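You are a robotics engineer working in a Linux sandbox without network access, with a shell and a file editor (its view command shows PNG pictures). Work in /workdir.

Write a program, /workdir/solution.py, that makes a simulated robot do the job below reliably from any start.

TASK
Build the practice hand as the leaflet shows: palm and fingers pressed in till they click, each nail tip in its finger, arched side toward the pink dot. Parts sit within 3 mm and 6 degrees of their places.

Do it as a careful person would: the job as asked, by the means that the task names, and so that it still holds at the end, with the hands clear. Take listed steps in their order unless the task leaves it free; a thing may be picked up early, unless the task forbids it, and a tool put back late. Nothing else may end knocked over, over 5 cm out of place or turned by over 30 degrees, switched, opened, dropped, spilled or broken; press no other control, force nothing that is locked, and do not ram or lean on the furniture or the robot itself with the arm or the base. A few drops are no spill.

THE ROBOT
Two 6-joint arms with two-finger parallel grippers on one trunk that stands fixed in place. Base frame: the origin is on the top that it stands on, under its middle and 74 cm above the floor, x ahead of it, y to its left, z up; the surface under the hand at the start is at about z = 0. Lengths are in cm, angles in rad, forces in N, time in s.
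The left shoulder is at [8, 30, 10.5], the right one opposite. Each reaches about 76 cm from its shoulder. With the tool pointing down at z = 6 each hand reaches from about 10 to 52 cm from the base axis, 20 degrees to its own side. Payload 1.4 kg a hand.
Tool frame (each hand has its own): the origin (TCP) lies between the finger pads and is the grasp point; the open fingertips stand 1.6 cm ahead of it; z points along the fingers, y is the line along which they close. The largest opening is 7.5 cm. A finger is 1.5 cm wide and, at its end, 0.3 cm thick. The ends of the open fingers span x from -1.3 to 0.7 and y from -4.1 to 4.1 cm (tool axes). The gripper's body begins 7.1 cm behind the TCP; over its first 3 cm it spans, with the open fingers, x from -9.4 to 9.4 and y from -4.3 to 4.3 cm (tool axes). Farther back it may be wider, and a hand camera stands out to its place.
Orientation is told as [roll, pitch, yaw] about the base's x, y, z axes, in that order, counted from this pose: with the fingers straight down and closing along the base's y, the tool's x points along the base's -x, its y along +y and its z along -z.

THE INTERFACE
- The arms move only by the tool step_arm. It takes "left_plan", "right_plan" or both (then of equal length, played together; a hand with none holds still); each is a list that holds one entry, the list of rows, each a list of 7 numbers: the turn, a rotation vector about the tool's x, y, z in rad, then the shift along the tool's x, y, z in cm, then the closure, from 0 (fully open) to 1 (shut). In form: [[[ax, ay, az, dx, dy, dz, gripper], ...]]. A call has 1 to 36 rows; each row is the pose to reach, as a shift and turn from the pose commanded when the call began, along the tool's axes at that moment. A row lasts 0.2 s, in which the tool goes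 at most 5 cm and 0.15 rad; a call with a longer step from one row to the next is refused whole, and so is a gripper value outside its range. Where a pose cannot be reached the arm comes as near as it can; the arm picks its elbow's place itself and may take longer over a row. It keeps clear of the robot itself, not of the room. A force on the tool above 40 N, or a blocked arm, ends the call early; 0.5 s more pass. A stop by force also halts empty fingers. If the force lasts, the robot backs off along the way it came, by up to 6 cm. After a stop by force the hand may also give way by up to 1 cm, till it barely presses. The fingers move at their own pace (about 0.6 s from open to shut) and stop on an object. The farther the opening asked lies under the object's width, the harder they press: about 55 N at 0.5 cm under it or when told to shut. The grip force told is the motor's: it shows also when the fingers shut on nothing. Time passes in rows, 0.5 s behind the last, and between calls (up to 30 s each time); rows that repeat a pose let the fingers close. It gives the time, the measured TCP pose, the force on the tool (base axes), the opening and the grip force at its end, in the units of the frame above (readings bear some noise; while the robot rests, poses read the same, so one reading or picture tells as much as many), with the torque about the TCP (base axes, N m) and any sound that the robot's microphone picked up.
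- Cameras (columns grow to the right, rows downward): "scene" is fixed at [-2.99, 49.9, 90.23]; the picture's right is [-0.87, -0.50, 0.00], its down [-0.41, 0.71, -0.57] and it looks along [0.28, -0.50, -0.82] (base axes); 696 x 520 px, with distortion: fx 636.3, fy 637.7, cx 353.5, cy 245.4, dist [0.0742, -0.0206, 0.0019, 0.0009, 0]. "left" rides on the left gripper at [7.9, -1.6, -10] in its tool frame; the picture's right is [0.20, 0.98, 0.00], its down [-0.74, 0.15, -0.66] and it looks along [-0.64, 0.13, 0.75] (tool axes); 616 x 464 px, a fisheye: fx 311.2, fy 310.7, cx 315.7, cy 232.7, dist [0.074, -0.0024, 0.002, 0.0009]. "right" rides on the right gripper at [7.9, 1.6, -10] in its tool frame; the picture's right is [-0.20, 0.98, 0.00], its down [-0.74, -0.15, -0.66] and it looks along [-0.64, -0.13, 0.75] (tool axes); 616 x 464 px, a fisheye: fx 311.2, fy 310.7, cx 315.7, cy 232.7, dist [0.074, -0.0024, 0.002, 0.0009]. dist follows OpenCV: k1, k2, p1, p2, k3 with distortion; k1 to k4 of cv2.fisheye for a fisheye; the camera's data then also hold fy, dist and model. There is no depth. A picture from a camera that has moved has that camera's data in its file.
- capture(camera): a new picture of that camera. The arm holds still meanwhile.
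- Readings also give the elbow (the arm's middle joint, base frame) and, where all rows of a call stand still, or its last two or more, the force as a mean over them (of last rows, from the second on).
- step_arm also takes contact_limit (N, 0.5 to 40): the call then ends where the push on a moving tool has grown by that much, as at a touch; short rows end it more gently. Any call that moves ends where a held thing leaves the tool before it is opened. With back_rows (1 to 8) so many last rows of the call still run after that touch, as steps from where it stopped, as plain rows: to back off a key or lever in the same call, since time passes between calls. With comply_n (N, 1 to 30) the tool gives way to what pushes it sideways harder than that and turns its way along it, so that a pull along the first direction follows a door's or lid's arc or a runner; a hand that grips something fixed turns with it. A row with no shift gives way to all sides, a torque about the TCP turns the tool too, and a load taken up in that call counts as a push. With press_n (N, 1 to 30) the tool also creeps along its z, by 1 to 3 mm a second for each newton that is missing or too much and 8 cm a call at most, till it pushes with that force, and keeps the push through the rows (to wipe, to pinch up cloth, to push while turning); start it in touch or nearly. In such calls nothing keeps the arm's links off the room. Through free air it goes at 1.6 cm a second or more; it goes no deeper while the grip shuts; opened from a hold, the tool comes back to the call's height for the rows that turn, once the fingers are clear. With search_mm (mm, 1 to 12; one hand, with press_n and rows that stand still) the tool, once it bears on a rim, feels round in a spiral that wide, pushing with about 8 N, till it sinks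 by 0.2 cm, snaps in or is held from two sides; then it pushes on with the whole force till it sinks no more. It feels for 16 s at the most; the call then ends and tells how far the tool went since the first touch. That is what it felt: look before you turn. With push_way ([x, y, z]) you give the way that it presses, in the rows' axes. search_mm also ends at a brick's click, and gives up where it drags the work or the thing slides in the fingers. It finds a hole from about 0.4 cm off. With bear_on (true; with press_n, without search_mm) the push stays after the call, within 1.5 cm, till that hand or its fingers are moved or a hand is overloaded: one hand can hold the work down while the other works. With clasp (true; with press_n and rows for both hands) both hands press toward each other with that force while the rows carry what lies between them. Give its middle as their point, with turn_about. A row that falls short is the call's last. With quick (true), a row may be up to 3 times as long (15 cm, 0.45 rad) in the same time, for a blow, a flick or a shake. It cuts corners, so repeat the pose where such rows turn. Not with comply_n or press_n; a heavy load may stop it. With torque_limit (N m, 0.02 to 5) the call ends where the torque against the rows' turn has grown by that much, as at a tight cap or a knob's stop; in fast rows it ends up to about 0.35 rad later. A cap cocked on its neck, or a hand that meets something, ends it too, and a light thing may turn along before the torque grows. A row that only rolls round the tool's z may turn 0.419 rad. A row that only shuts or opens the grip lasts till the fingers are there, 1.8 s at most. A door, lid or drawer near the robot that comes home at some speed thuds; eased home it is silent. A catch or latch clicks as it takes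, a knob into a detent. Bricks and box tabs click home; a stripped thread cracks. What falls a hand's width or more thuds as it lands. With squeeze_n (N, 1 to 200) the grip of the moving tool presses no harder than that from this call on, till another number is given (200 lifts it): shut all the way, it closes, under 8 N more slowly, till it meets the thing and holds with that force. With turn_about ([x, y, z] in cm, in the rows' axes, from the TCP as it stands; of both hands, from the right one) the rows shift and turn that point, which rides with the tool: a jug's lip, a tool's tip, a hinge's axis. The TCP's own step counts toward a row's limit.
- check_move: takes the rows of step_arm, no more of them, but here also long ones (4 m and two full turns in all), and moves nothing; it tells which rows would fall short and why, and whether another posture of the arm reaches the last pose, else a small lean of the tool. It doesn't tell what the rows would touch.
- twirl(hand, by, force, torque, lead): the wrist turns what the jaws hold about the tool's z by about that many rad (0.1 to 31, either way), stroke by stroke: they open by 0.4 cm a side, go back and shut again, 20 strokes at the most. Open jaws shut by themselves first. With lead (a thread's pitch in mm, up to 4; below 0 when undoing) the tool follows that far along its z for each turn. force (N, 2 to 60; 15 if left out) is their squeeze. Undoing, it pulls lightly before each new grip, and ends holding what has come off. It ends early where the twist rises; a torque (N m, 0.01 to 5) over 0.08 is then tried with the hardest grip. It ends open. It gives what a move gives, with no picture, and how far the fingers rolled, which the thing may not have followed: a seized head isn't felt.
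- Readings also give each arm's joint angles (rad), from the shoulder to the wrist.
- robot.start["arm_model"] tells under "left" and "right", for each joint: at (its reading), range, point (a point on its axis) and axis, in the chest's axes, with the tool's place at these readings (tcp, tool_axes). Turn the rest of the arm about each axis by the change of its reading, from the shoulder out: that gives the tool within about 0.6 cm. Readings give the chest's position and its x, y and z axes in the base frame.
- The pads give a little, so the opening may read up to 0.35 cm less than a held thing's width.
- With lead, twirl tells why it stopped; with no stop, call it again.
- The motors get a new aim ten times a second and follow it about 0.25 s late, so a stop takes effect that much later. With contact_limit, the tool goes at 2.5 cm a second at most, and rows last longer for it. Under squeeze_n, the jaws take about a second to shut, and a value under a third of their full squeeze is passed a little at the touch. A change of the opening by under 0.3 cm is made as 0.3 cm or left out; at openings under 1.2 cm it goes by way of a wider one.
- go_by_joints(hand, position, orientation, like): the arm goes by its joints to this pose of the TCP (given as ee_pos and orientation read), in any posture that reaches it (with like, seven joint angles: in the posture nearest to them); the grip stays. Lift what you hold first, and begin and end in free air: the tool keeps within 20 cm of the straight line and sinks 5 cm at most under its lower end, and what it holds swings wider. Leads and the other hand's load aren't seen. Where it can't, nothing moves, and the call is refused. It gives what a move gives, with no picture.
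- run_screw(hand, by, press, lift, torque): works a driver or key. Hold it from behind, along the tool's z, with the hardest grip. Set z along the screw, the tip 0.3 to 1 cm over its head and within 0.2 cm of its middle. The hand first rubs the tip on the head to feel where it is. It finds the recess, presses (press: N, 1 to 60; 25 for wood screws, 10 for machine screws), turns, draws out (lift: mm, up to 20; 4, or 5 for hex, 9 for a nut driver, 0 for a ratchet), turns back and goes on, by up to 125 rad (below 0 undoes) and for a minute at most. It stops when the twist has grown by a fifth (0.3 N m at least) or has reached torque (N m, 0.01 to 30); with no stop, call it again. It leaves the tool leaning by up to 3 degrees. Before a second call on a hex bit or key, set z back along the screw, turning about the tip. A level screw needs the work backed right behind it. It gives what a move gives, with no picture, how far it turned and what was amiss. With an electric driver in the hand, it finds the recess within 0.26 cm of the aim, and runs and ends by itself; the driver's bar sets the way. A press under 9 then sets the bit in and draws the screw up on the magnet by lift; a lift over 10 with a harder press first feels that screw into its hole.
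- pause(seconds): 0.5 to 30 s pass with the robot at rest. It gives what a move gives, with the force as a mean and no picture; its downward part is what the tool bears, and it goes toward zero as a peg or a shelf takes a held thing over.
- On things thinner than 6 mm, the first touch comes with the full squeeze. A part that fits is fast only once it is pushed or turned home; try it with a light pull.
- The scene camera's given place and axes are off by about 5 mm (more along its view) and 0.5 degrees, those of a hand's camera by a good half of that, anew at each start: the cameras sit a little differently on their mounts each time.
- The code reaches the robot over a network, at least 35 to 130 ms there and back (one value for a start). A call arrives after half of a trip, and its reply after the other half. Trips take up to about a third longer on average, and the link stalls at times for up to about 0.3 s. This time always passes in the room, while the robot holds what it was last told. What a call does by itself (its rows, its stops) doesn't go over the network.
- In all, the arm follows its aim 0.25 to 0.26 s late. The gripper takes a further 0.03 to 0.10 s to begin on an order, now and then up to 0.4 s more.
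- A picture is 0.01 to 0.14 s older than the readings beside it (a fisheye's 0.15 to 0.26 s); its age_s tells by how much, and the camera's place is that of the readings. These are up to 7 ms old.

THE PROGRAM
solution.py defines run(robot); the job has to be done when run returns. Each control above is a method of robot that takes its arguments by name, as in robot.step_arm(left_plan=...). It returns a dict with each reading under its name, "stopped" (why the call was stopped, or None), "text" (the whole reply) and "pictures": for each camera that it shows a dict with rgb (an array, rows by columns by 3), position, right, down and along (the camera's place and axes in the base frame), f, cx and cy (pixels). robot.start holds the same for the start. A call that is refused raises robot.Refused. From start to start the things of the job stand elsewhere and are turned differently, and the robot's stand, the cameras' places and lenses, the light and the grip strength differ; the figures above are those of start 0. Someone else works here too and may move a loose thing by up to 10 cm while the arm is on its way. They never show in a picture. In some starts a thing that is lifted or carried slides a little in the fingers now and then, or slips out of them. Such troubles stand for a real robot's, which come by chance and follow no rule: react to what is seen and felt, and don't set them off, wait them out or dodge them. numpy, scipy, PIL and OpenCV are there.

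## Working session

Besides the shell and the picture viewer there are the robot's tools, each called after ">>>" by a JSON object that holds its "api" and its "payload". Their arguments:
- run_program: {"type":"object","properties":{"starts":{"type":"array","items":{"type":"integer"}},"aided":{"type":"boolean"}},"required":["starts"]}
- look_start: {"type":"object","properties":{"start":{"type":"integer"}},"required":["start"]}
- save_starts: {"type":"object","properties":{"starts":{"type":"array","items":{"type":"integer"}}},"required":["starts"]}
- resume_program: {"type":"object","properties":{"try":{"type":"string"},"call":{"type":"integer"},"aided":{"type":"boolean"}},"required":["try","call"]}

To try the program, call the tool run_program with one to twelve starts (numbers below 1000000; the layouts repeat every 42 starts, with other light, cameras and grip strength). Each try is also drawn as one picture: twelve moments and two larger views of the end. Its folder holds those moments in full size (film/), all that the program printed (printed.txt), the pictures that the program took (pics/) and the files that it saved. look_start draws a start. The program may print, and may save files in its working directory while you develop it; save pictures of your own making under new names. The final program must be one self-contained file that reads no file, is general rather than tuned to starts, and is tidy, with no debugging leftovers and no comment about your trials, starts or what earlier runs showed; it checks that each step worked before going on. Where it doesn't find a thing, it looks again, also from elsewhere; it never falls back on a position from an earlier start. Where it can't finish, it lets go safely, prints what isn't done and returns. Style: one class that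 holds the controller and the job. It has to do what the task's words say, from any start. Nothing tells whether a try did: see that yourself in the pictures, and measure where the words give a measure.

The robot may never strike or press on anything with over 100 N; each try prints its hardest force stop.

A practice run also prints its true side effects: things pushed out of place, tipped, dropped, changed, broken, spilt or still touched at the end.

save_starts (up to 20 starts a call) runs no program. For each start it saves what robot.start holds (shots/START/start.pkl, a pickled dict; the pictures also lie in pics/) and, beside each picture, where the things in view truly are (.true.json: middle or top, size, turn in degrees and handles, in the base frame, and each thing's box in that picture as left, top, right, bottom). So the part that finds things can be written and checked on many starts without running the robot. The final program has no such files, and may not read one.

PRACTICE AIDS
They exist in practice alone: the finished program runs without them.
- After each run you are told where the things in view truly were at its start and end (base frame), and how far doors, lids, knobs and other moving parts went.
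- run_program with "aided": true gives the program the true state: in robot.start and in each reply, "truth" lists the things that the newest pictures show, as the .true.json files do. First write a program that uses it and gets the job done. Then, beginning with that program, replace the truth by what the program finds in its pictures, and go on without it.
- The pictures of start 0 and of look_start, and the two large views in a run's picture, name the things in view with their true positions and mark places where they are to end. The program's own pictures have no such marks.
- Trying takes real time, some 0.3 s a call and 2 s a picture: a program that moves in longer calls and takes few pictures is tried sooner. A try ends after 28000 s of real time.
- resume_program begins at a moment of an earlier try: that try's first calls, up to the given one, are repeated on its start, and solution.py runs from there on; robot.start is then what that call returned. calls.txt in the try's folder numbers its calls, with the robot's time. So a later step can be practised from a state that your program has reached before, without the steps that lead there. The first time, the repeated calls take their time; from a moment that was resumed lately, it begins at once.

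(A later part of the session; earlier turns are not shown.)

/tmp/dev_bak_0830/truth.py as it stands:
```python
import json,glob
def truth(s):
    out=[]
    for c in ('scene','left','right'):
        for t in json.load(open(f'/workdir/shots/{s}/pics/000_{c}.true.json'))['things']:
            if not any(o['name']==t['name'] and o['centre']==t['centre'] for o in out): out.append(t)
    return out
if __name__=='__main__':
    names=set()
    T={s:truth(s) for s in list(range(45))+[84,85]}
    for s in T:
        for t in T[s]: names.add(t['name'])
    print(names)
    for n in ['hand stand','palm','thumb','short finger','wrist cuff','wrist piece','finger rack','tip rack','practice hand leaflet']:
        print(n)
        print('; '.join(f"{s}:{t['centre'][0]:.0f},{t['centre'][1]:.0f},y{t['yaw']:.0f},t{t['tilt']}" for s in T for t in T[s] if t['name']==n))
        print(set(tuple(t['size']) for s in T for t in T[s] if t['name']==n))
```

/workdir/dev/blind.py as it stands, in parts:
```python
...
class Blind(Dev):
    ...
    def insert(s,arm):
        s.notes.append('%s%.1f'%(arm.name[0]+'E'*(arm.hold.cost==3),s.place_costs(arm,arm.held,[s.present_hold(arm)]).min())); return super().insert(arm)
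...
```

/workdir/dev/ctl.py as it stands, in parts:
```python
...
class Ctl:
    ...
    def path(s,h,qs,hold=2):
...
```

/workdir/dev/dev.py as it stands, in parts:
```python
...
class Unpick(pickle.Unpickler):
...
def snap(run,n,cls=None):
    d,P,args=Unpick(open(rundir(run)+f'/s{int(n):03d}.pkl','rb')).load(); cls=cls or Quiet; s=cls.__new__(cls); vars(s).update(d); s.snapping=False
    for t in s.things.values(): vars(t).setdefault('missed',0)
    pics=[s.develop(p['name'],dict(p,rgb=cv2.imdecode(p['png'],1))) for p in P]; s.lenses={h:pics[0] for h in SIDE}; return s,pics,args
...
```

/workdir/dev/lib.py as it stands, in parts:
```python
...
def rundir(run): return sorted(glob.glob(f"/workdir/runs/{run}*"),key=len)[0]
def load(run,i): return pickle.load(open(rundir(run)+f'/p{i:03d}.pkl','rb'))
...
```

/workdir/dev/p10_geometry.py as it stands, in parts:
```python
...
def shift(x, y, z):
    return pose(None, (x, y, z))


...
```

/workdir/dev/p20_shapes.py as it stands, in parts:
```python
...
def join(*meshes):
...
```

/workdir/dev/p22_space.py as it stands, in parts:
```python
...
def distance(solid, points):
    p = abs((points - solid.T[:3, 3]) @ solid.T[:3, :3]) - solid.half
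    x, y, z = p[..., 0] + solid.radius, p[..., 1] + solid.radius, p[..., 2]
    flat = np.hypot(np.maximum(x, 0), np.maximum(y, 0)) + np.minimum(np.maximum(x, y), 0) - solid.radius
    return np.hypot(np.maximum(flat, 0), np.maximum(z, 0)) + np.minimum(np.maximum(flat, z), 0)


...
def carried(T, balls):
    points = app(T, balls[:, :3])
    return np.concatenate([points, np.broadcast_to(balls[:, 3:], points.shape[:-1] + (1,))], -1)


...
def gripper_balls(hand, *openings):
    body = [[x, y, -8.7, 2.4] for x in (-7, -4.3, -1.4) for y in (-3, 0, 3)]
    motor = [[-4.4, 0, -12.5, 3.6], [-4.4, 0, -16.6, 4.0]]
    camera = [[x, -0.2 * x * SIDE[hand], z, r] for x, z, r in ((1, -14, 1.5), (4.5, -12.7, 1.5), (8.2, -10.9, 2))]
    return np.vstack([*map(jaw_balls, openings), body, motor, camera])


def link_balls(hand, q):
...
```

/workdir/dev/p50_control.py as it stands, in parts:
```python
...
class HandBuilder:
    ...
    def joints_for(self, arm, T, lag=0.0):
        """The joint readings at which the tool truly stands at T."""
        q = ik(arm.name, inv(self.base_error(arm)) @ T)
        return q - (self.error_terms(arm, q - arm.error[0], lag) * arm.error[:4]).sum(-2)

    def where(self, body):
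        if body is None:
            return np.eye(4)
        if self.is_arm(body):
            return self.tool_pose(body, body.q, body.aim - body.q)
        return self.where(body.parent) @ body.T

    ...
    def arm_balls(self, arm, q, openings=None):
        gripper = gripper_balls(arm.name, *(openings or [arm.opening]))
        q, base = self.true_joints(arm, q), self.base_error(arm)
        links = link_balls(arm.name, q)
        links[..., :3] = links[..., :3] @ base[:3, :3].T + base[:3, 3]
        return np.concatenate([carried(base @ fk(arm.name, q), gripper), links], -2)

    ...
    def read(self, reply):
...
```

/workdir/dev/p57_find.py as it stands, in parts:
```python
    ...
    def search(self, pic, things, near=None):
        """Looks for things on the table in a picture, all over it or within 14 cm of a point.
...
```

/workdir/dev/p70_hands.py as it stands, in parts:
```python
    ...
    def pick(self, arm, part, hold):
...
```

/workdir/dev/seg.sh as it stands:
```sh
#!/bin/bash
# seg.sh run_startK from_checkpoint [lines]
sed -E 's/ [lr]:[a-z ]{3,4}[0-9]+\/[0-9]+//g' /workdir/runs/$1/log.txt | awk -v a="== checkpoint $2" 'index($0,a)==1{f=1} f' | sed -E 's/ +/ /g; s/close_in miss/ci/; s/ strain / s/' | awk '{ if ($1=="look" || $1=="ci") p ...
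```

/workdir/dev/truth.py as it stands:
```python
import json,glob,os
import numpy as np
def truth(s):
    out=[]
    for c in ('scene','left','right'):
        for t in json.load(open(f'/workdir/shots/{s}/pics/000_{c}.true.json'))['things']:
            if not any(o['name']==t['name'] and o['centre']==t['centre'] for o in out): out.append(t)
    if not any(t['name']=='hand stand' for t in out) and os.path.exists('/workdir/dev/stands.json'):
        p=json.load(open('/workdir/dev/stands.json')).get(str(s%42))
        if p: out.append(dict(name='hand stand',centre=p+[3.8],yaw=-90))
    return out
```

```bash
cd /workdir/runs/037_start125; cat pics/777_scene.json | cut -c1-600; echo; cd /workdir/dev; grep -n "purple" ../runs/037_start125/log.txt | head -40; W=200 ./seg.sh 037_start125 red 30; python - <<'E'
from dev import *
for run in ['037_start125']:
    d=Unpick(open(rundir(run)+'/c_blue_nail.pkl','rb')).load()
    print([ (t['name'],t['tilt'],t['centre']) for t in d['reply'].get('truth',[])])
E
```

```text
{"position": [-41.95, 80.35, 80.41], "right": [-0.7562, -0.6544, 0.0], "down": [-0.3469, 0.4009, -0.8479], "along": [0.5548, -0.6412, -0.5302], "f": 719.1, "cx": 353.5, "cy": 245.4, "fy": 720.7, "dist": [0.0742, -0.0206, 0.0019, 0.0009, 0], "model": "radial", "age_s": 0.037}

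270:pick purple nail right 6.1 tool z [ 0.     0.866 -0.5  ] y [-1.  0.  0.]
275:      look 114 purple q0.70 try0 strain 6 r:purp75/84
277:      look 115 purple q0.73 try0 strain 30 r:palm82/82 r:inde75/195 r:midd76/210 r:ring71/189 r:thum69/45 r:shor75/156 r:red 84/45 r:purp78/84 l:stan84/116 l:cuff77/29 l:palm70/112 l:inde72/140 l:midd77/98 l:ring79/26 l:thum61/75 l:red 75/37 l:purp74/66
278:      look 116 purple q0.69 try8 strain 13 r:palm82/77 r:inde81/199 r:midd82/228 r:ring75/229 r:thum68/87 r:shor73/191 r:red 85/58 r:purp75/84 l:stan84/114 l:cuff79/29 l:palm72/116 l:inde67/127 l:midd54/29 l:ring80/16 l:thum65/70 l:red 76/38 l:purp65/44
280:      look 117 purple q0.68 try0 strain 8 r:palm80/93 r:inde78/237 r:midd81/209 r:ring73/224 r:thum68/112 r:shor74/199 r:red 85/61 r:purp76/44 l:stan85/116 l:cuff75/25 l:palm71/108 l:inde69/110 l:midd57/30 l:thum66/75 l:red 77/35
282:      look 118 purple q0.73 try0 strain 12 r:palm81/97 r:inde79/229 r:midd80/210 r:ring79/224 r:thum67/110 r:shor68/200 r:red 85/61 r:purp81/42 l:stan84/116 l:cuff75/27 l:palm74/109 l:inde67/109 l:midd52/29 l:thum62/75 l:red 76/36
284:      look 119 purple q0.77 try0 strain 12 r:palm84/95 r:inde81/174 r:midd80/197 r:ring79/191 r:thum65/96 r:shor74/163 r:red 83/48 r:purp82/52 l:stan84/116 l:cuff78/26 l:palm72/105 l:inde69/128 l:midd72/77 l:ring77/28 l:thum67/75 l:red 74/35 l:purp80/76
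286:== checkpoint purple nail: call 587 t=1122
287:   TRUE purple nail 0,-1,1/2 stand [36.0, 0.0] -90.0
344:      look 139 purple q0.75 try0 strain 4 l:stan81/74 l:cuff83/31 l:palm79/174 l:inde71/156 l:midd66/176 l:ring67/137 l:thum71/126 l:shor54/76 l:yell83/53 l:teal78/49 l:red 81/44 l:blue80/45 l:purp84/52
== checkpoint red nail: call 549 t=1045
 TRUE red nail 0,0,1/0 stand [36.0, 0.0] -90.0
pick purple nail right 6.1 tool z [ 0. 0.866 -0.5 ] y [-1. 0. 0.]
 look 113 tip ra q0.80 try0 s28; ci 2.2 [-0.889 0.375 -0.444]; ci 0 [-0.28 -0.876 -0.062]; grasp width 0.9 1.0
 look 114 purple q0.70 try0 s6;held 1.8 False
 look 115 purple q0.73 try0 s30; look 116 purple q0.69 try8 s13; peck 0 miss ( -1.0 -0.0 -2.9|-0.2 -0.7 0.3) off ( -0.9 -3.0 1.1|-0.9 -1.0 0.1)
 look 117 purple q0.68 try0 s8; peck 1 miss ( -0.4 0.4 -1.3|-0.2 -0.1 -0.2) off ( -0.3 0.2 -7.9|-0.4 -0.3 -0.3)
 look 118 purple q0.73 try0 s12; down ( -0.3 0.3 0.6| 0.2 0.3 -0.3)
 look 119 purple q0.77 try0 s12; released ( -0.1 0.1 0.0| 5.0 -0.8 -0.8) []
== checkpoint purple nail: call 587 t=1122
 TRUE purple nail 0,-1,1/2 stand [36.0, 0.0] -90.0
pick yellow nail left 1.4 tool z [ 0.707 0. -0.707] y [0. 1. 0.]
 look 120 tip ra q0.82 try0 s16; ci 2.2 [-2.824 0.082 -2.008]; ci 2.2 [0.569 1.364 0.21 ]; ci 0 [-0.473 -0.401 -0.025]; grasp width 0.12 0.32
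held 1.2 False
 look 121 yellow q0.76 try8 s34; look 122 yellow q0.75 try3 s15; peck 0 miss ( -0.3 0.7 0.0|-0.1 0.1 0.2) off ( -0.1 -2.0 4.1|-0.2 -0.1 0.1)
 look 123 yellow q0.74 try0 s8; peck 1 miss ( -0.3 0.6 -0.5|-0.3 0.1 -0.1) off ( -0.4 0.2 -7.0|-0.6 0.3 -0.0)
 look 124 yellow q0.76 try0 s21; down ( -0.3 0.2 0.1| 0.2 -0.1 0.6)
 look 125 yellow q0.78 try0 s6; released ( -0.2 -0.1 -0.4|-1.0 -0.1 0.6) []
== checkpoint yellow nail: call 625 t=1204
 TRUE yellow nail 0,0,1/1 stand [36.0, 0.0] -90.0
pick teal nail right 1.6 tool z [-0.707 0. -0.707] y [ 0. -1. 0.]
 look 126 tip ra q0.83 try8 s36; ci 2.2 [ 1.116 -0.189 0.863]; ci 0 [ 1.137 -0.262 -0.251]; grasp width 0.15 0.32
held 1.4 False
 look 127 teal n q0.66 try8 s13; look 128 teal n q0.73 try8 s20; peck 0 miss ( -0.3 1.4 -2.4|-0.4 -0.4 0.1) off ( -0.6 -1.7 1.7|-0.4 -1.1 1.0)
 look 129 teal n q0.73 try8n s10; peck 1 miss ( -0.1 0.2 0.2|-0.1 0.0 0.0) off ( -0.2 -0.2 -6.4|-0.9 -0.2 1.3)
 look 130 teal n q0.75 try8a s7; down ( -0.0 0.2 0.6| 0.5 -0.5 2.3)
 square ( -0.2 -0.0 0.5| 0.2 -0.4 0.2)
 look 131 teal n q0.71 try8 s14; released ( -0.4 -0.2 0.1|-1.0 0.8 -1.3) []
== checkpoint teal nail: call 662 t=1293
 TRUE teal nail 0,0,1/-3 stand [36.0, 0.0] -90.0
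[('wrist cuff', 0, [36.0, 0.0, 1.9]), ('wrist piece', 0, [36.0, 0.0, 3.9]), ('yellow nail tip', 0, [35.7, 1.1, 21.1]), ('purple nail tip', 7, [35.5, 3.3, 20.0]), ('teal nail tip', 0, [35.7, -1.1, 20.0]), ('blue nail tip', 0, [35.7, -3.3, 18.5]), ('red nail tip', 0, [35.7, 7.1, 14.7]), ('palm', 0, [36.0, 1.3, 9.4]), ('long finger', 0, [36.0, 1.1, 16.9]), ('medium finger', 0, [36.0, 3.3, 16.4]), ('medium finger', 0, [36.0, -1.1, 16.4]), ('short finger', 0, [36.0, -3.3, 15.6]), ('thumb', 0, [36.0, 6.5, 11.8]), ('hand stand', 0, [36.0, 0.0, 3.8]), ('tip rack', 0, [29.6, -22.9, 0.7]), ('finger rack', 0, [38.7, -25.6, 0.9])]
```

```bash
cd /workdir/dev; cat > tl.py <<'E'
from dev import *
import glob,sys
for pat in sys.argv[1:]:
  for r in sorted(glob.glob(f'/workdir/runs/{pat}*')):
    tl={}
    for n in SEATS:
        f=r+f'/c_{n.replace(" ","_")}.pkl'
        if os.path.exists(f):
            try: d=Unpick(open(f,'rb')).load()
            except Exception as e: print(e); break
            for t in d['reply'].get('truth') or []:
                if t['centre'][2]>(8 if 'nail' in t['name'] or 'finger' in t['name'] or 'thumb' in t['name'] else 1.8): tl.setdefault(t['name'][:6]+('%d'%round(t['centre'][1]/2.2) if 'medium' in t['name'] else ''),[]).append(t['tilt'])
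    print(os.path.basename(r),{k:v for k,v in tl.items() if max(v)>1 and max(v)<170},len(tl))
E
python tl.py 033 034 037
```

```text
033_start11 {'red na': [5, 0, 0, 0, 0]} 13
033_start14 {'teal n': [5, 5]} 13
033_start36 {} 13
033_start43 {} 14
033_start46 {} 13
033_start47 {} 13
033_start49 {'teal n': [5, 0]} 14
033_start55 {} 14
034_start100 {'blue n': [5]} 13
034_start101 {} 14
034_start102 {} 13
034_start104 {} 13
034_start86 {} 2
034_start87 {} 13
034_start90 {} 13
034_start92 {} 2
034_start93 {} 9
034_start94 {} 14
034_start96 {'red na': [5, 0, 0, 0, 0], 'purple': [5, 0, 0, 0]} 14
034_start99 {} 13
037_start105 {} 14
037_start109 {} 14
037_start112 {} 14
037_start118 {'red na': [2, 0, 0, 0, 0]} 14
037_start125 {'purple': [6, 6, 7, 7]} 13
037_start86 {} 13
037_start87 {'teal n': [2, 0]} 14
037_start89 {} 13
037_start92 {} 14
037_start93 {'blue n': [7]} 13
```

```bash
cd /workdir/dev; cat > nt.py <<'E'
import glob,sys,re,os
for pat in sys.argv[1:]:
  for r in sorted(glob.glob(f'/workdir/runs/{pat}*')):
    L=open(r+'/log.txt').read().splitlines(); pick=None; down=None; sq=''; w=''
    for l in L:
        if l.startswith('pick'): pick=l; sq=''
        if 'grasp width' in l: w=l.split()[2]
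        if l.startswith('   down'): down=l[8:]
        if l.startswith('   square'): sq='sq'
        if l.startswith('   released') and pick and 'nail' in pick and down:
            v=[float(x) for x in re.findall(r'-?\d+\.\d',l)]
            n=[float(x) for x in re.findall(r'-?\d+\.\d*',pick.split('tool')[1])]
            print(os.path.basename(r).replace('start',''),pick.split()[1][:3],pick.split()[3][0],w,'z',n[:3],'down',down,sq,'rel',v[1],v[3],'LEAN' if v[3]>2 else ''); down=None
E
python nt.py 033 034 037 > /tmp/nt.txt; wc -l /tmp/nt.txt; grep LEAN /tmp/nt.txt; echo; grep -E "033_11 red|033_14 tea|033_49 tea|034_100 blu|034_96 (red|pur)|037_118 red|037_87 tea" /tmp/nt.txt; echo; awk '$4>0.6' /tmp/nt.txt | grep -v LEAN
```

```text
134 /tmp/nt.txt
033_11 red r 0.18 z [-0.423, 0.0, -0.906] down (  0.1   0.5   0.3| 0.3  0.3  0.8)  rel 0.1 2.6 LEAN
033_14 tea r 0.24 z [-0.643, 0.0, -0.766] down ( -1.1   0.2   1.4|-0.2  1.2  1.7)  rel 0.2 3.9 LEAN
033_49 tea r 0.15 z [-0.819, 0.0, -0.574] down (  0.0   0.3   3.2| 0.1  1.3  1.1)  rel 0.1 4.0 LEAN
034_100 blu r 0.15 z [-0.766, 0.0, -0.643] down ( -0.6   0.1   0.9|-0.2  0.7  0.9)  rel 0.2 4.0 LEAN
034_96 red l 0.16 z [0.574, 0.0, -0.819] down (  0.4   0.5   1.8| 0.0 -0.2  0.0)  rel 0.4 4.3 LEAN
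034_96 pur r 0.16 z [-0.643, 0.0, -0.766] down ( -0.0   0.5   0.5| 0.3  0.9  0.2)  rel 0.1 3.6 LEAN
037_125 pur r 0.9 z [0.0, 0.866, -0.5] down ( -0.3   0.3   0.6| 0.2  0.3 -0.3)  rel 0.1 5.0 LEAN
037_93 blu r 0.16 z [-0.574, 0.0, -0.819] down ( -0.3   0.5   0.1| 0.6  0.3  0.7)  rel 0.3 5.0 LEAN

033_11 red r 0.18 z [-0.423, 0.0, -0.906] down (  0.1   0.5   0.3| 0.3  0.3  0.8)  rel 0.1 2.6 LEAN
033_14 tea r 0.24 z [-0.643, 0.0, -0.766] down ( -1.1   0.2   1.4|-0.2  1.2  1.7)  rel 0.2 3.9 LEAN
033_49 tea r 0.15 z [-0.819, 0.0, -0.574] down (  0.0   0.3   3.2| 0.1  1.3  1.1)  rel 0.1 4.0 LEAN
034_100 blu r 0.15 z [-0.766, 0.0, -0.643] down ( -0.6   0.1   0.9|-0.2  0.7  0.9)  rel 0.2 4.0 LEAN
034_96 red l 0.16 z [0.574, 0.0, -0.819] down (  0.4   0.5   1.8| 0.0 -0.2  0.0)  rel 0.4 4.3 LEAN
034_96 pur r 0.16 z [-0.643, 0.0, -0.766] down ( -0.0   0.5   0.5| 0.3  0.9  0.2)  rel 0.1 3.6 LEAN
037_118 red l 0.88 z [0.0, 0.342, -0.94] down ( -0.4   0.5  -0.2| 0.1 -0.4 -0.0)  rel 0.1 -2.3 
037_87 tea r 0.16 z [-0.574, 0.0, -0.819] down ( -0.4  -0.0   1.0|-0.1 -0.0  0.6)  rel -0.4 -2.1 

033_47 pur r 0.88 z [0.0, 0.5, -0.866] down ( -0.3  -0.4   0.0|-0.5 -0.0  0.5)  rel -0.3 -1.1 
033_47 tea r 0.87 z [0.0, 0.766, -0.643] down (  0.5   0.4  -0.3|-0.2 -0.3  0.4)  rel -0.1 -1.1 
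033_47 blu r 0.86 z [0.0, 0.5, -0.866] down (  0.1  -0.1   0.1| 0.1  0.4  0.7)  rel -0.3 -1.2 
033_49 red l 0.87 z [0.0, 0.5, -0.866] down ( -0.4   0.5   0.1| 0.0 -0.4 -0.0)  rel 0.0 -1.2 
033_49 yel l 0.92 z [0.0, 0.643, -0.766] down (  0.4   0.4   0.1| 0.2 -0.5  0.2)  rel 0.0 -0.9 
033_55 red l 0.9 z [0.0, 0.5, -0.866] down (  0.2   0.6  -0.3|-0.6 -0.2 -0.2)  rel -0.1 -0.7 
033_55 pur l 0.86 z [0.0, 0.5, -0.866] down (  0.2  -0.2   0.1| 0.1  0.2  0.4)  rel -0.2 -0.7 
033_55 yel l 0.86 z [0.0, 0.643, -0.766] down (  0.4   0.0  -0.1|-0.2 -0.2 -0.3)  rel -0.3 -1.0 
033_55 tea l 0.83 z [0.0, 0.766, -0.643] down ( -0.4   0.4  -0.1| 0.5 -0.3  1.3)  rel -0.1 -1.6 
033_55 blu l 0.86 z [0.0, 0.643, -0.766] down ( -0.2   0.3  -0.1| 0.7 -0.4  2.7)  rel -0.2 -1.1 
034_100 red l 0.88 z [0.0, 0.5, -0.866] down (  0.0   0.5   0.2| 0.1 -0.1 -0.4)  rel -0.0 -0.4 
034_100 pur l 0.88 z [0.0, 0.643, -0.766] down ( -0.3   0.2  -0.2| 0.3 -0.2  1.1) sq rel 0.1 -0.9 
034_100 yel l 0.92 z [0.0, 0.643, -0.766] down (  0.1  -0.1  -0.2|-0.6 -0.1  1.6) sq rel -0.2 -0.6 
034_94 pur r 0.85 z [0.0, 0.643, -0.766] down ( -0.2   0.5  -0.1|-0.0  0.2 -0.6)  rel 0.2 -0.8 
034_94 yel r 0.89 z [0.0, 0.643, -0.766] down (  0.0   0.3  -0.1| 0.4  0.6 -0.2)  rel -0.3 -0.7 
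034_99 red l 0.88 z [0.0, 0.342, -0.94] down (  0.4  -0.2   0.2|-0.1  0.2 -0.6)  rel -0.2 -0.3 
034_99 yel l 0.85 z [0.0, 0.643, -0.766] down (  0.6   0.2  -0.1|-0.1  0.0  0.4)  rel 0.1 -1.2 
037_118 red l 0.88 z [0.0, 0.342, -0.94] down ( -0.4   0.5  -0.2| 0.1 -0.4 -0.0)  rel 0.1 -2.3 
037_118 yel l 0.91 z [0.0, 0.643, -0.766] down ( -0.3   0.4   0.0| 0.3 -0.3  0.3)  rel -0.1 -1.7 
037_89 pur r 0.9 z [0.0, 0.5, -0.866] down ( -0.5  -0.1  -0.0| 0.9  0.2 -1.5) sq rel -0.2 -1.2 
037_89 tea r 0.9 z [0.0, 0.766, -0.643] down ( -0.5   0.4  -0.2| 0.6  0.2 -0.0)  rel 0.0 -1.5 
037_89 blu r 0.9 z [0.0, 0.643, -0.766] down (  0.4   0.3  -0.2|-0.2  0.3 -0.5)  rel 0.1 -1.2 
```

```bash
cd /workdir/dev; grep -c "slipped" ../runs/03[2-7]*/log.txt | grep -v ":0"; grep -l "thud" ../runs/03[2-7]*/log.txt; echo; grep -v LEAN /tmp/nt.txt | awk '{print $NF}' | sort -n | uniq -c | tr '\n' ';'; echo; python - <<'E'
import re,numpy as np
rows=[]
for l in open('/tmp/nt.txt'):
    d=[float(x) for x in re.findall(r'-?\d+\.\d',l.split('down')[1].split(')')[0])]
    rows.append(d+['LEAN' in l])
R=np.array(rows); 
print('y hist',np.histogram(R[:,1],np.arange(-.75,.9,.2)))
print('z hist',np.histogram(R[:,2],[-1,0,.5,1,1.5,2,3,5]))
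print(R.mean(0),R.std(0))
E
for r in ../runs/03[347]*; do echo -n "$(basename $r): "; python mv.py $(basename $r) 2>&1 | tr '\n' ' ' | cut -c1-250; echo; done | tail -32
```

```text
../runs/032_start4/log.txt:1
../runs/032_start7/log.txt:1
../runs/034_start101/log.txt:1
../runs/034_start102/log.txt:1
../runs/034_start104/log.txt:1
../runs/034_start92/log.txt:1
../runs/035_start92/log.txt:1
../runs/032_start4/log.txt
../runs/034_start87/log.txt
../runs/034_start92/log.txt
../runs/034_start93/log.txt

      1 -2.4;      1 -2.3;      1 -2.2;      1 -2.1;      1 -1.8;      5 -1.7;      4 -1.6;      4 -1.5;      5 -1.4;      4 -1.3;     15 -1.2;     10 -1.1;      4 -1.0;      9 -0.9;     10 -0.8;     11 -0.7;      9 -0.6;      7 -0.5;      7 -0.4;      7 -0.3;      4 -0.2;      3 -0.1;      1 -0.0;      1 0.1;      1 0.4;
y hist (array([ 0,  4,  9, 25, 40, 33, 15,  0]), array([-0.75, -0.55, -0.35, -0.15,  0.05,  0.25,  0.45,  0.65,  0.85]))
z hist (array([24, 50, 36,  9,  8,  4,  2]), array([-1. ,  0. ,  0.5,  1. ,  1.5,  2. ,  3. ,  5. ]))
[-0.13358209  0.20373134  0.48656716  0.10298507  0.19477612  0.39701493
  0.05970149] [0.41482671 0.43234983 0.8341401  0.41840855 0.5202349  1.13551489
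 0.23693295]
034_start90: 034_90 red l 0.17 z [0.643, 0.0, -0.766] down (  0.4   0.1   0.7| 0.6 -0.4 -1.0) sq rel -0.1 -1.1  034_90 pur l 0.2 z [0.707, 0.0, -0.707] down (  0.8  -0.1   0.1|-0.0 -0.3 -0.3)  rel -0.1 -0.9  034_90 yel r 0.15 z [-0.707, 0.0, -0.707] down ( -1.0  

034_start92: 034_start92 053 palm slid 1.7/20; 054 palm slid 3.5/41 

034_start93: 034_start93 116 red na moved 7.8 

034_start94: 034_94 red l 0.18 z [0.819, 0.0, -0.574] down ( -0.2   0.2   0.2|-0.1 -0.0  2.0) sq rel -0.1 -1.6  034_94 pur r 0.85 z [0.0, 0.643, -0.766] down ( -0.2   0.5  -0.1|-0.0  0.2 -0.6)  rel 0.2 -0.8  034_94 yel r 0.89 z [0.0, 0.643, -0.766] down (  0.0   

034_start96: 034_96 red l 0.16 z [0.574, 0.0, -0.819] down (  0.4   0.5   1.8| 0.0 -0.2  0.0)  rel 0.4 4.3 LEAN 034_96 pur r 0.16 z [-0.643, 0.0, -0.766] down ( -0.0   0.5   0.5| 0.3  0.9  0.2)  rel 0.1 3.6 LEAN 034_96 yel r 0.16 z [-0.707, 0.0, -0.707] down ( -0

034_start99: 034_99 red l 0.88 z [0.0, 0.342, -0.94] down (  0.4  -0.2   0.2|-0.1  0.2 -0.6)  rel -0.2 -0.3  034_99 pur r 0.17 z [-0.819, 0.0, -0.574] down ( -0.1  -0.4   0.4| 0.6 -0.9  0.3)  rel -0.3 -0.3  034_99 yel l 0.85 z [0.0, 0.643, -0.766] down (  0.6   0

037_start105: 037_105 red l 0.16 z [0.574, 0.0, -0.819] down ( -0.1   0.2   0.2| 0.7  0.1 -0.7)  rel -0.0 -1.7  037_105 pur l 0.16 z [0.707, 0.0, -0.707] down (  0.1   0.3   0.9| 0.1 -0.1 -0.9)  rel -0.1 -1.1  037_105 yel l 0.14 z [0.707, 0.0, -0.707] down ( -0.3 

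037_start109: 037_109 red l 0.17 z [0.574, 0.0, -0.819] down ( -0.4   0.4   0.9| 0.7  0.2  0.2)  rel 0.2 -0.3  037_109 pur r 0.17 z [-0.707, 0.0, -0.707] down ( -0.3   0.0   1.5| 0.3  0.8 -0.0)  rel 0.1 -0.1  037_109 yel r 0.17 z [-0.707, 0.0, -0.707] down (  0.2 

037_start112: 037_112 red l 0.15 z [0.574, 0.0, -0.819] down ( -0.1   0.4  -0.2|-0.4 -0.1 -0.7)  rel 0.2 -0.7  037_112 pur l 0.15 z [0.643, 0.0, -0.766] down ( -0.3   0.3   0.1| 0.1 -0.5 -0.9)  rel -0.0 -0.9  037_112 yel r 0.15 z [-0.766, 0.0, -0.643] down ( -0.6 

037_start118: 037_118 red l 0.88 z [0.0, 0.342, -0.94] down ( -0.4   0.5  -0.2| 0.1 -0.4 -0.0)  rel 0.1 -2.3  037_118 pur r 0.26 z [-0.819, 0.0, -0.574] down ( -0.4   0.4   1.9| 0.5  0.4 -0.1)  rel -0.2 -1.4  037_118 yel l 0.91 z [0.0, 0.643, -0.766] down ( -0.3  

037_start125: 037_125 red l 0.15 z [0.643, 0.0, -0.766] down ( -0.5   0.4  -0.5|-0.0 -0.3 -0.4)  rel 0.2 -0.5  037_125 pur r 0.9 z [0.0, 0.866, -0.5] down ( -0.3   0.3   0.6| 0.2  0.3 -0.3)  rel 0.1 5.0 LEAN 037_125 yel l 0.12 z [0.707, 0.0, -0.707] down ( -0.3   

037_start86: 037_86 red l 0.14 z [0.574, 0.0, -0.819] down ( -0.2   0.5   0.6| 0.1 -0.2 -0.1)  rel 0.3 -0.6  037_86 pur l 0.14 z [0.707, 0.0, -0.707] down ( -0.4   0.3   0.5| 0.4  0.9 -1.0) sq rel -0.0 -0.9  037_86 yel r 0.14 z [-0.643, 0.0, -0.766] down (  0.1  

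037_start87: 037_87 red l 0.16 z [0.643, 0.0, -0.766] down ( -0.3   0.5   0.4| 0.3 -0.7  0.1)  rel 0.3 -0.5  037_87 pur r 0.16 z [-0.643, 0.0, -0.766] down (  0.1   0.4   1.2|-0.2  1.1  0.1)  rel -0.1 -0.7  037_87 yel r 0.16 z [-0.643, 0.0, -0.766] down (  0.4   

037_start89: 037_89 red l 0.14 z [0.819, 0.0, -0.574] down (  0.5   0.2  -0.0|-0.2 -0.4 -1.0) sq rel -0.1 -1.7  037_89 pur r 0.9 z [0.0, 0.5, -0.866] down ( -0.5  -0.1  -0.0| 0.9  0.2 -1.5) sq rel -0.2 -1.2  037_89 yel l 0.25 z [0.707, 0.0, -0.707] down (  0.5  -

037_start92: 037_92 red l 0.16 z [0.574, 0.0, -0.819] down (  0.1   0.5   0.6| 0.5 -0.4 -0.6)  rel 0.4 -0.4  037_92 pur l 0.16 z [0.643, 0.0, -0.766] down ( -0.4  -0.1   1.0| 0.6 -0.6 -1.5) sq rel -0.1 -1.2  037_92 yel l 0.16 z [0.707, 0.0, -0.707] down ( -0.2   

037_start93: 037_93 red l 0.2 z [0.5, 0.0, -0.866] down ( -0.4   0.4   0.1|-0.1  0.2 -0.2)  rel 0.3 -0.4  037_93 pur l 0.23 z [0.643, 0.0, -0.766] down ( -0.5   0.1  -0.1|-0.4  0.4 -0.8)  rel 0.0 -1.1  037_93 yel r 0.16 z [-0.643, 0.0, -0.766] down ( -0.3   0.2  
```

```bash
cd /workdir/dev; cat mv.py; grep -l "import nt\|from nt" *.py; for r in 034_start101 034_start102 034_start104; do echo "--- $r"; grep -B7 -A3 "slipped" ../runs/$r/log.txt | cut -c1-170; done
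```

```text
from dev import *
# things whose estimate on the table jumped between snapshots; parts that slid in the jaws
for d in sorted(glob.glob(f'/workdir/runs/{sys.argv[1]}*')):
    last={}; held={}; out=[]
    if not os.path.exists(d+'/c_survey.pkl'): continue
    t0=os.path.getmtime(d+'/c_survey.pkl')
    for f in sorted(glob.glob(d+'/s[0-9]*.pkl')):
        if os.path.getmtime(f)<t0: continue
        try: D,P,args=Unpick(open(f,'rb')).load()
        except Exception: continue
        for n,t in D['things'].items():
            if t.T is None: continue
            if t.parent is None:
                c=app(t.T,t.kind.mesh.corners.mean(0))
                if n in last and norm(c-last[n])>1.2: out.append(f'{f[-7:-4]} {n[:6]} moved {norm(c-last[n]):.1f}')
                last[n]=c; held.pop(n,None)
            elif hasattr(t.parent,'aim'):
                last.pop(n,None)
                if n in held and held[n][0]==t.parent.name:
                    x=min((twist(inv(held[n][1])@t.T@M) for M in t.kind.turns),key=lambda x:norm(x[3:]))
                    if norm(x[:3])>0.35 or norm(x[3:5])>0.12: out.append(f'{f[-7:-4]} {n[:6]} slid {norm(x[:3]):.1f}/{norm(x[3:])/d2r:.0f}')
                held[n]=(t.parent.name,t.T)
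            else: held.pop(n,None)
    print(d.split('/')[-1],'; '.join(out[:9]))
--- 034_start101
      look 47 palm q0.77 try0 strain 3 l:palm78/305
   close_in miss 2.2 [ 0.135  0.044 -0.95 ]
   close_in miss 0 [-0.388  0.075 -0.429]
   grasp width 6.03 6.55
      look 48 palm q0.73 try14 strain 5 l:palm74/264
held inf 3.3
      ! 198 step_arm stopped in row 6 (left hand): the held thing left the tool; the commanded pose is now the measured one {'stopped in row 6 (left hand)': 'the held thi
palm: the palm slipped out of the left hand
      search 49 palm+2.5/81,2.4/81 thumb+2.4/100,1.6/45 short+2.3/100,1.2/25
      search 50 palm+2.5/76,2.5/77
      look 51 palm q0.76 try0 strain 1 l:palm77/369
--- 034_start102
      look 42 palm q0.80 try0 strain 2 l:palm82/246
   close_in miss 2.2 [-0.263 -0.06  -0.255]
   close_in miss 0 [-0.696 -0.879 -1.066]
   grasp width 6.47 6.55
      look 43 palm q0.78 try0 strain 1 l:palm80/277
held inf 3.2
      ! 174 step_arm stopped in row 5 (left hand): the held thing left the tool; the commanded pose is now the measured one {'stopped in row 5 (left hand)': 'the held thi
palm: the palm slipped out of the left hand
      search 44 palm+2.4/79,1.7/50 thumb+2.5/80,2.4/100 short+2.5/100,1.8/48
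      search 45 palm+2.5/80,0.9/3
      look 46 palm q0.81 try0 strain 1 l:palm83/246
--- 034_start104
      look 46 palm q0.77 try0 strain 1 r:palm78/395
pick palm right 3.6 tool z [ 0. -1. -0.] y [0.199 0.    0.98 ]
      look 47 palm q0.78 try0 strain 2 r:palm80/278
   close_in miss 2.2 [-0.143  1.183  0.312]
   close_in miss 0 [ 0.259  0.995 -1.068]
   grasp width 6.57 6.55
      ! 198 step_arm stopped in row 7 (right hand): the held thing left the tool; the commanded pose is now the measured one {'stopped in row 7 (right hand)': 'the held t
palm: the palm slipped out of the right hand
      search 48 palm+2.5/76,2.0/60 thumb+2.4/100,1.5/40 short+2.4/100,2.0/74
      search 49 palm+2.5/80,1.6/39
      look 50 palm q0.80 try0 strain 0 r:palm82/284
```

```bash
cd /workdir/dev; W=220 ./seg.sh 037_start89 survey 14; sed -n '96,99p;118p' ../runs/037_start89/calls.txt | cut -c1-300; cat b1.py | head -40
```

```text
== checkpoint survey: call 89 t=201
errors stand:1.0,1 finge:0.7,1 tip r:1.1,1 cuff:0.8,1 wrist:0.9,1 palm:1.0,1 thumb:1.5,2 short:1.8,5
 search 29 cuff+2.4/78,2.4/78
 look 30 cuff q0.78 try0 s5;pick cuff left 2.3 tool z [ 0. 0.259 -0.966] y [1. 0. 0.]
 look 31 cuff q0.80 try0 s7; ci 2.2 [-0.353 0.598 0.124]; ! 98 step_arm None {'left hand out of reach, approached as far as the arm can': "row 2 (row 2: the arm would meet the robot's body; short by 0.3 cm and 0.0 rad)"}
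 ci 0 [ -0.083 1.009 -20.548]; ! 101 step_arm None {'left hand out of reach, approached as far as the arm can': "row 3 (row 3: the arm would meet the robot's body; short by 1.0 cm and 0.035 rad)"}
 ci 0 [ -0.402 1.235 -21.087]; ! 104 step_arm None {'left hand out of reach, approached as far as the arm can': "row 1 (row 1: the arm would meet the robot's body; short by 0.5 cm and 0.017 rad)"}
 ci 0 [ -0.506 0.945 -20.964]; ! 107 step_arm None {'left hand out of reach, approached as far as the arm can': "row 1 (row 1: the arm would meet the robot's body; short by 0.5 cm and 0.0 rad)"}
 ci 0 [ -0.319 0.705 -21.225];cuff: the jaws don't get to the cuff
pick cuff left 2.4 tool z [ 0. 0.259 -0.966] y [-1. 0. 0.]
 look 32 cuff q0.73 try0 s5; ci 2.2 [ 0.54 -0.446 0.272]; ci 0 [ 0.238 0.566 -1.632]; ! 118 step_arm None {'left hand out of reach, approached as far as the arm can': "row 1 (row 1: the arm would meet the robot's body; s
 ci 0 [-0.114 -2.054 -5.826]; ! 121 step_arm None {'left hand out of reach, approached as far as the arm can': "row 2 (row 2: the arm would meet the robot's body; short by 0.9 cm and 0.017 rad)"}
 ci 0 [ -0.753 -0.564 -11.955]; ! 124 step_arm None {'left hand out of reach, approached as far as the arm can': "row 2 (row 2: the arm would meet the robot's body; short by 0.8 cm and 0.017 rad)"}
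 ci 0 [ -0.982 -0.64 -14.391];cuff: the jaws don't get to the cuff
96 217.2 s step_arm
97 218.4 s pause
98 219.3 s step_arm
99 220.5 s pause
118 252.0 s step_arm
import sys; sys.path.insert(0,'/workdir/dev')
from dev import *
def job(robot):
    s=Dev(Counter(robot)); s.snapping=False; rng=np.random.default_rng(start_no()); out=[]; s.unseen=[]
    s.follow({hand: np.vstack([s.line(arm, shift(-3, 0, 5) @ s.where(arm)), s.rest_postures(arm)[0]]) for hand, arm in s.arms.items()})
    for n in range(420):
        hand=('left','right')[n%2]; arm=s.arms[hand]
        while 1:
            R=rexp(np.c_[rng.normal(0,0.6,(400,2)),np.zeros(400)])@rz(rng.uniform(-np.pi,np.pi,400))@DOWN
            T=pose(R,rng.uniform([4,-24,1],[20,24,12],(400,3))); T=T[:]
            d=unit(np.c_[rng.uniform(.3,1,400),rng.uniform(-.5,.5,400),rng.uniform(0,1,400)])
            W=pose(None,d[:,None]*np.linspace(12,0,21)[:,None])@T[:,None]; q=ik(hand,W)
            k=np.flatnonzero(margin(q).min(1)>0.05)
            k=[i for i in k if gap_to_table(s.arm_balls(arm,q[i])).min()>0.2 and s.room(arm,q[i,0],partner=NOBODY)>2.9 and s.room(arm,q[i,-1],partner=NOBODY)<1]
            if k: break
        i=k[0]; qs=np.vstack([np.linspace(arm.aim,q[i,0],7)[1:-1],q[i]]); st=twist(inv(fk(hand,arm.aim))@fk(hand,qs))
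        try: r=robot.check_move(**{hand+'_plan':[np.c_[st[:,3:],st[:,:3],np.zeros(len(st))].tolist()]})
        except robot.Refused as e: print('R refused',e); continue
        out.append((hand,qs,r['text'],{k:v for k,v in r.items() if k not in('truth','pictures','text')}))
        if n<3: print('T',r['text'][:300])
    pickle.dump(out,open('body.pkl','wb'))
def run(robot):
    quiet(lambda: job(robot))
```

```bash
cd /workdir/dev; cat > e.py <<'E'
from dev import *
for n in (31,32,33,34):
    s,pics,args=snap('037_start89',n); part=s.things['cuff']
    for a in s.arms.values():
        T=s.where(a)
        if T[2,3]>12: continue
        for fwd in (0,1.8,4):
            q=s.joints_for(a,T@shift(0,0,fwd)); b=s.arm_balls(a,q); 
            out=[]
            for i,f in enumerate(FIXTURES[:4]):
                g=distance(f,b[:,:3])-b[:,3]; k=g.argmin(); out.append('F%d %.1f ball%d %s'%(i,g[k],k-JAW_BALLS,np.round(b[k],1)))
            print(n,a.name,fwd,np.round(fk(a.name,q)[:3,3],1),' | '.join(o for o in out if float(o.split()[1])<6))
E
python e.py; python - <<'E'
import pickle,re,sys
sys.path.insert(0,'/workdir/dev')
from dev import *
out=pickle.load(open('/workdir/runs/036_start86/body.pkl','rb'))
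rows=[]
for hand,qs,text,r in out:
    m=re.search(r"row (\d+): the arm would meet the robot's body",text)
    k=int(m[1])-1 if m else len(qs)
    g=lambda q:np.vstack([carried(fk(hand,q),gripper_balls(hand,7.5)),link_balls(hand,q)[4:]])
    for kk,hit in ((k,1),(k-1,0)):
        if 5<=kk<len(qs):
            b=g(qs[kk]); G=[(distance(f,b[:,:3])-b[:,3]) for f in FIXTURES[:4]]; i=np.argmin([x.min() for x in G]); j=G[i].argmin()
            rows.append((i,hit,G[i][j],j-JAW_BALLS,*b[j,:3]))
R=np.array(rows)
for i in range(4):
    for hit in (0,1):
        x=R[(R[:,0]==i)&(R[:,1]==hit)]
        if len(x): print(i,hit,len(x),np.percentile(x[:,2],[0,10,50,90,100]))
print(R[(R[:,0]==0)&(R[:,1]==1)][:,2:].round(1)[np.argsort(-R[(R[:,0]==0)&(R[:,1]==1)][:,2])][:12])
E
```

```text
31 left 0 [3.4 9.2 5.9] F0 1.3 ball-10 [4.1 6.1 9.9 0.9] | F1 4.2 ball-10 [4.1 6.1 9.9 0.9] | F3 -0.9 ball14 [ 7.2 27.7 10.7  5.3]
31 left 1.8 [2.9 9.3 4.2] F0 0.9 ball-2 [ 4.4  5.7 10.   1.2] | F1 3.7 ball-10 [3.7 6.2 8.2 0.9] | F3 -0.9 ball14 [ 7.1 27.7 10.7  5.3]
31 left 4 [2.3 9.3 2.1] F0 0.4 ball-2 [3.9 5.8 7.9 1.2] | F1 3.1 ball-2 [3.9 5.8 7.9 1.2] | F3 -0.9 ball14 [ 7.1 27.7 10.7  5.3]
32 left 0 [ 2.4 10.   6.3] F0 1.3 ball-11 [ 2.3  6.7 10.4  0.9] | F1 2.9 ball28 [ 3.2  6.  22.8  4.3] | F3 -1.4 ball14 [ 6.4 27.7 10.2  5.3]
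32 left 1.8 [ 1.9 10.1  4.5] F0 0.8 ball-11 [1.8 6.8 8.6 0.9] | F1 2.2 ball28 [ 2.6  6.1 21.1  4.3] | F3 -1.4 ball14 [ 6.4 27.7 10.2  5.3]
32 left 4 [ 1.3 10.2  2.4] F0 0.2 ball-3 [0.7 6.7 8.7 1.2] | F1 1.3 ball28 [ 1.9  6.2 19.   4.3] | F3 -1.4 ball14 [ 6.3 27.7 10.2  5.3]
33 right 0 [ 4.8 11.1  6.3] F0 1.3 ball-9 [ 3.6  6.3 10.   0.9] | F1 3.0 ball-5 [-0.7  6.9 13.3  1.2] | F2 -1.4 ball14 [  5.3 -28.   10.2   5.3] | F3 2.9 ball-32 [ 2.7 15.9  7.8  0.4]
33 right 1.8 [ 4.4 11.2  4.6] F0 0.7 ball-11 [1.7 6.7 8.7 0.9] | F1 2.9 ball-3 [ 1.1  6.5 10.9  1.2] | F2 -1.4 ball14 [  5.3 -28.   10.2   5.3] | F3 2.1 ball-24 [ 1.7 16.5  7.6  0.6]
33 right 4 [ 3.8 11.4  2.5] F0 0.1 ball-3 [0.5 6.6 8.8 1.2] | F1 2.7 ball-3 [0.5 6.6 8.8 1.2] | F2 -1.4 ball14 [  5.3 -28.   10.2   5.3] | F3 1.2 ball-14 [ 2.  16.8  7.   0.9]
34 right 0 [ 4.2 11.1  5.3] F0 1.3 ball-11 [1.6 7.4 9.4 0.9] | F1 3.6 ball-3 [ 0.9  7.2 11.6  1.2] | F2 -1.4 ball14 [  5.2 -28.   10.2   5.3] | F3 2.9 ball-24 [ 1.3 15.8  8.1  0.6]
34 right 1.8 [ 3.8 11.2  3.6] F0 0.7 ball-1 [2.7 6.7 9.3 1.2] | F1 3.4 ball-3 [0.5 7.2 9.8 1.2] | F2 -1.4 ball14 [  5.2 -28.   10.2   5.3] | F3 2.1 ball-14 [ 1.7 16.1  7.8  0.9]
34 right 4 [ 3.2 11.3  1.5] F0 0.6 ball-1 [2.1 6.8 7.1 1.2] | F1 3.1 ball-1 [2.1 6.8 7.1 1.2] | F2 -1.4 ball14 [  5.2 -28.   10.2   5.3] | F3 1.4 ball-4 [ 2.1 16.4  7.5  1.2]
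0 0 179 [-5.101 -1.262 -0.275  2.027  6.21 ]
0 1 54 [-2.611 -1.934 -0.969 -0.201  0.607]
1 0 88 [-4.284 -1.498 -0.226  0.808  1.134]
1 1 40 [-2.246 -1.809 -0.838 -0.159  0.424]
2 0 75 [-3.095 -0.396  1.58   4.81   7.422]
2 1 36 [-1.826 -0.733  0.933  3.402  5.677]
3 0 78 [-3.061 -0.758  1.075  5.14   7.864]
3 1 38 [-1.464 -0.809  0.459  4.164  6.239]
[[  0.6 -23.    5.6   1.6  10.1]
 [  0.3  -7.    1.4  -6.3  10.1]
 [  0.3  -8.    3.3   3.2  10.5]
 [  0.2 -47.    2.9  -0.1   9.3]
 [ -0.1 -24.   -1.2   5.6   9. ]
 [ -0.2 -46.    5.3   0.7   9. ]
 [ -0.2 -47.    5.2  -0.6   2.8]
 [ -0.2 -52.    4.2   3.    4.4]
 [ -0.3 -17.    3.6   3.9   9.3]
 [ -0.3 -14.    5.7  -1.2   9.4]
 [ -0.3 -31.    5.1  -1.7   8.4]
 [ -0.4  13.    3.4  -1.6  10.6]]
```

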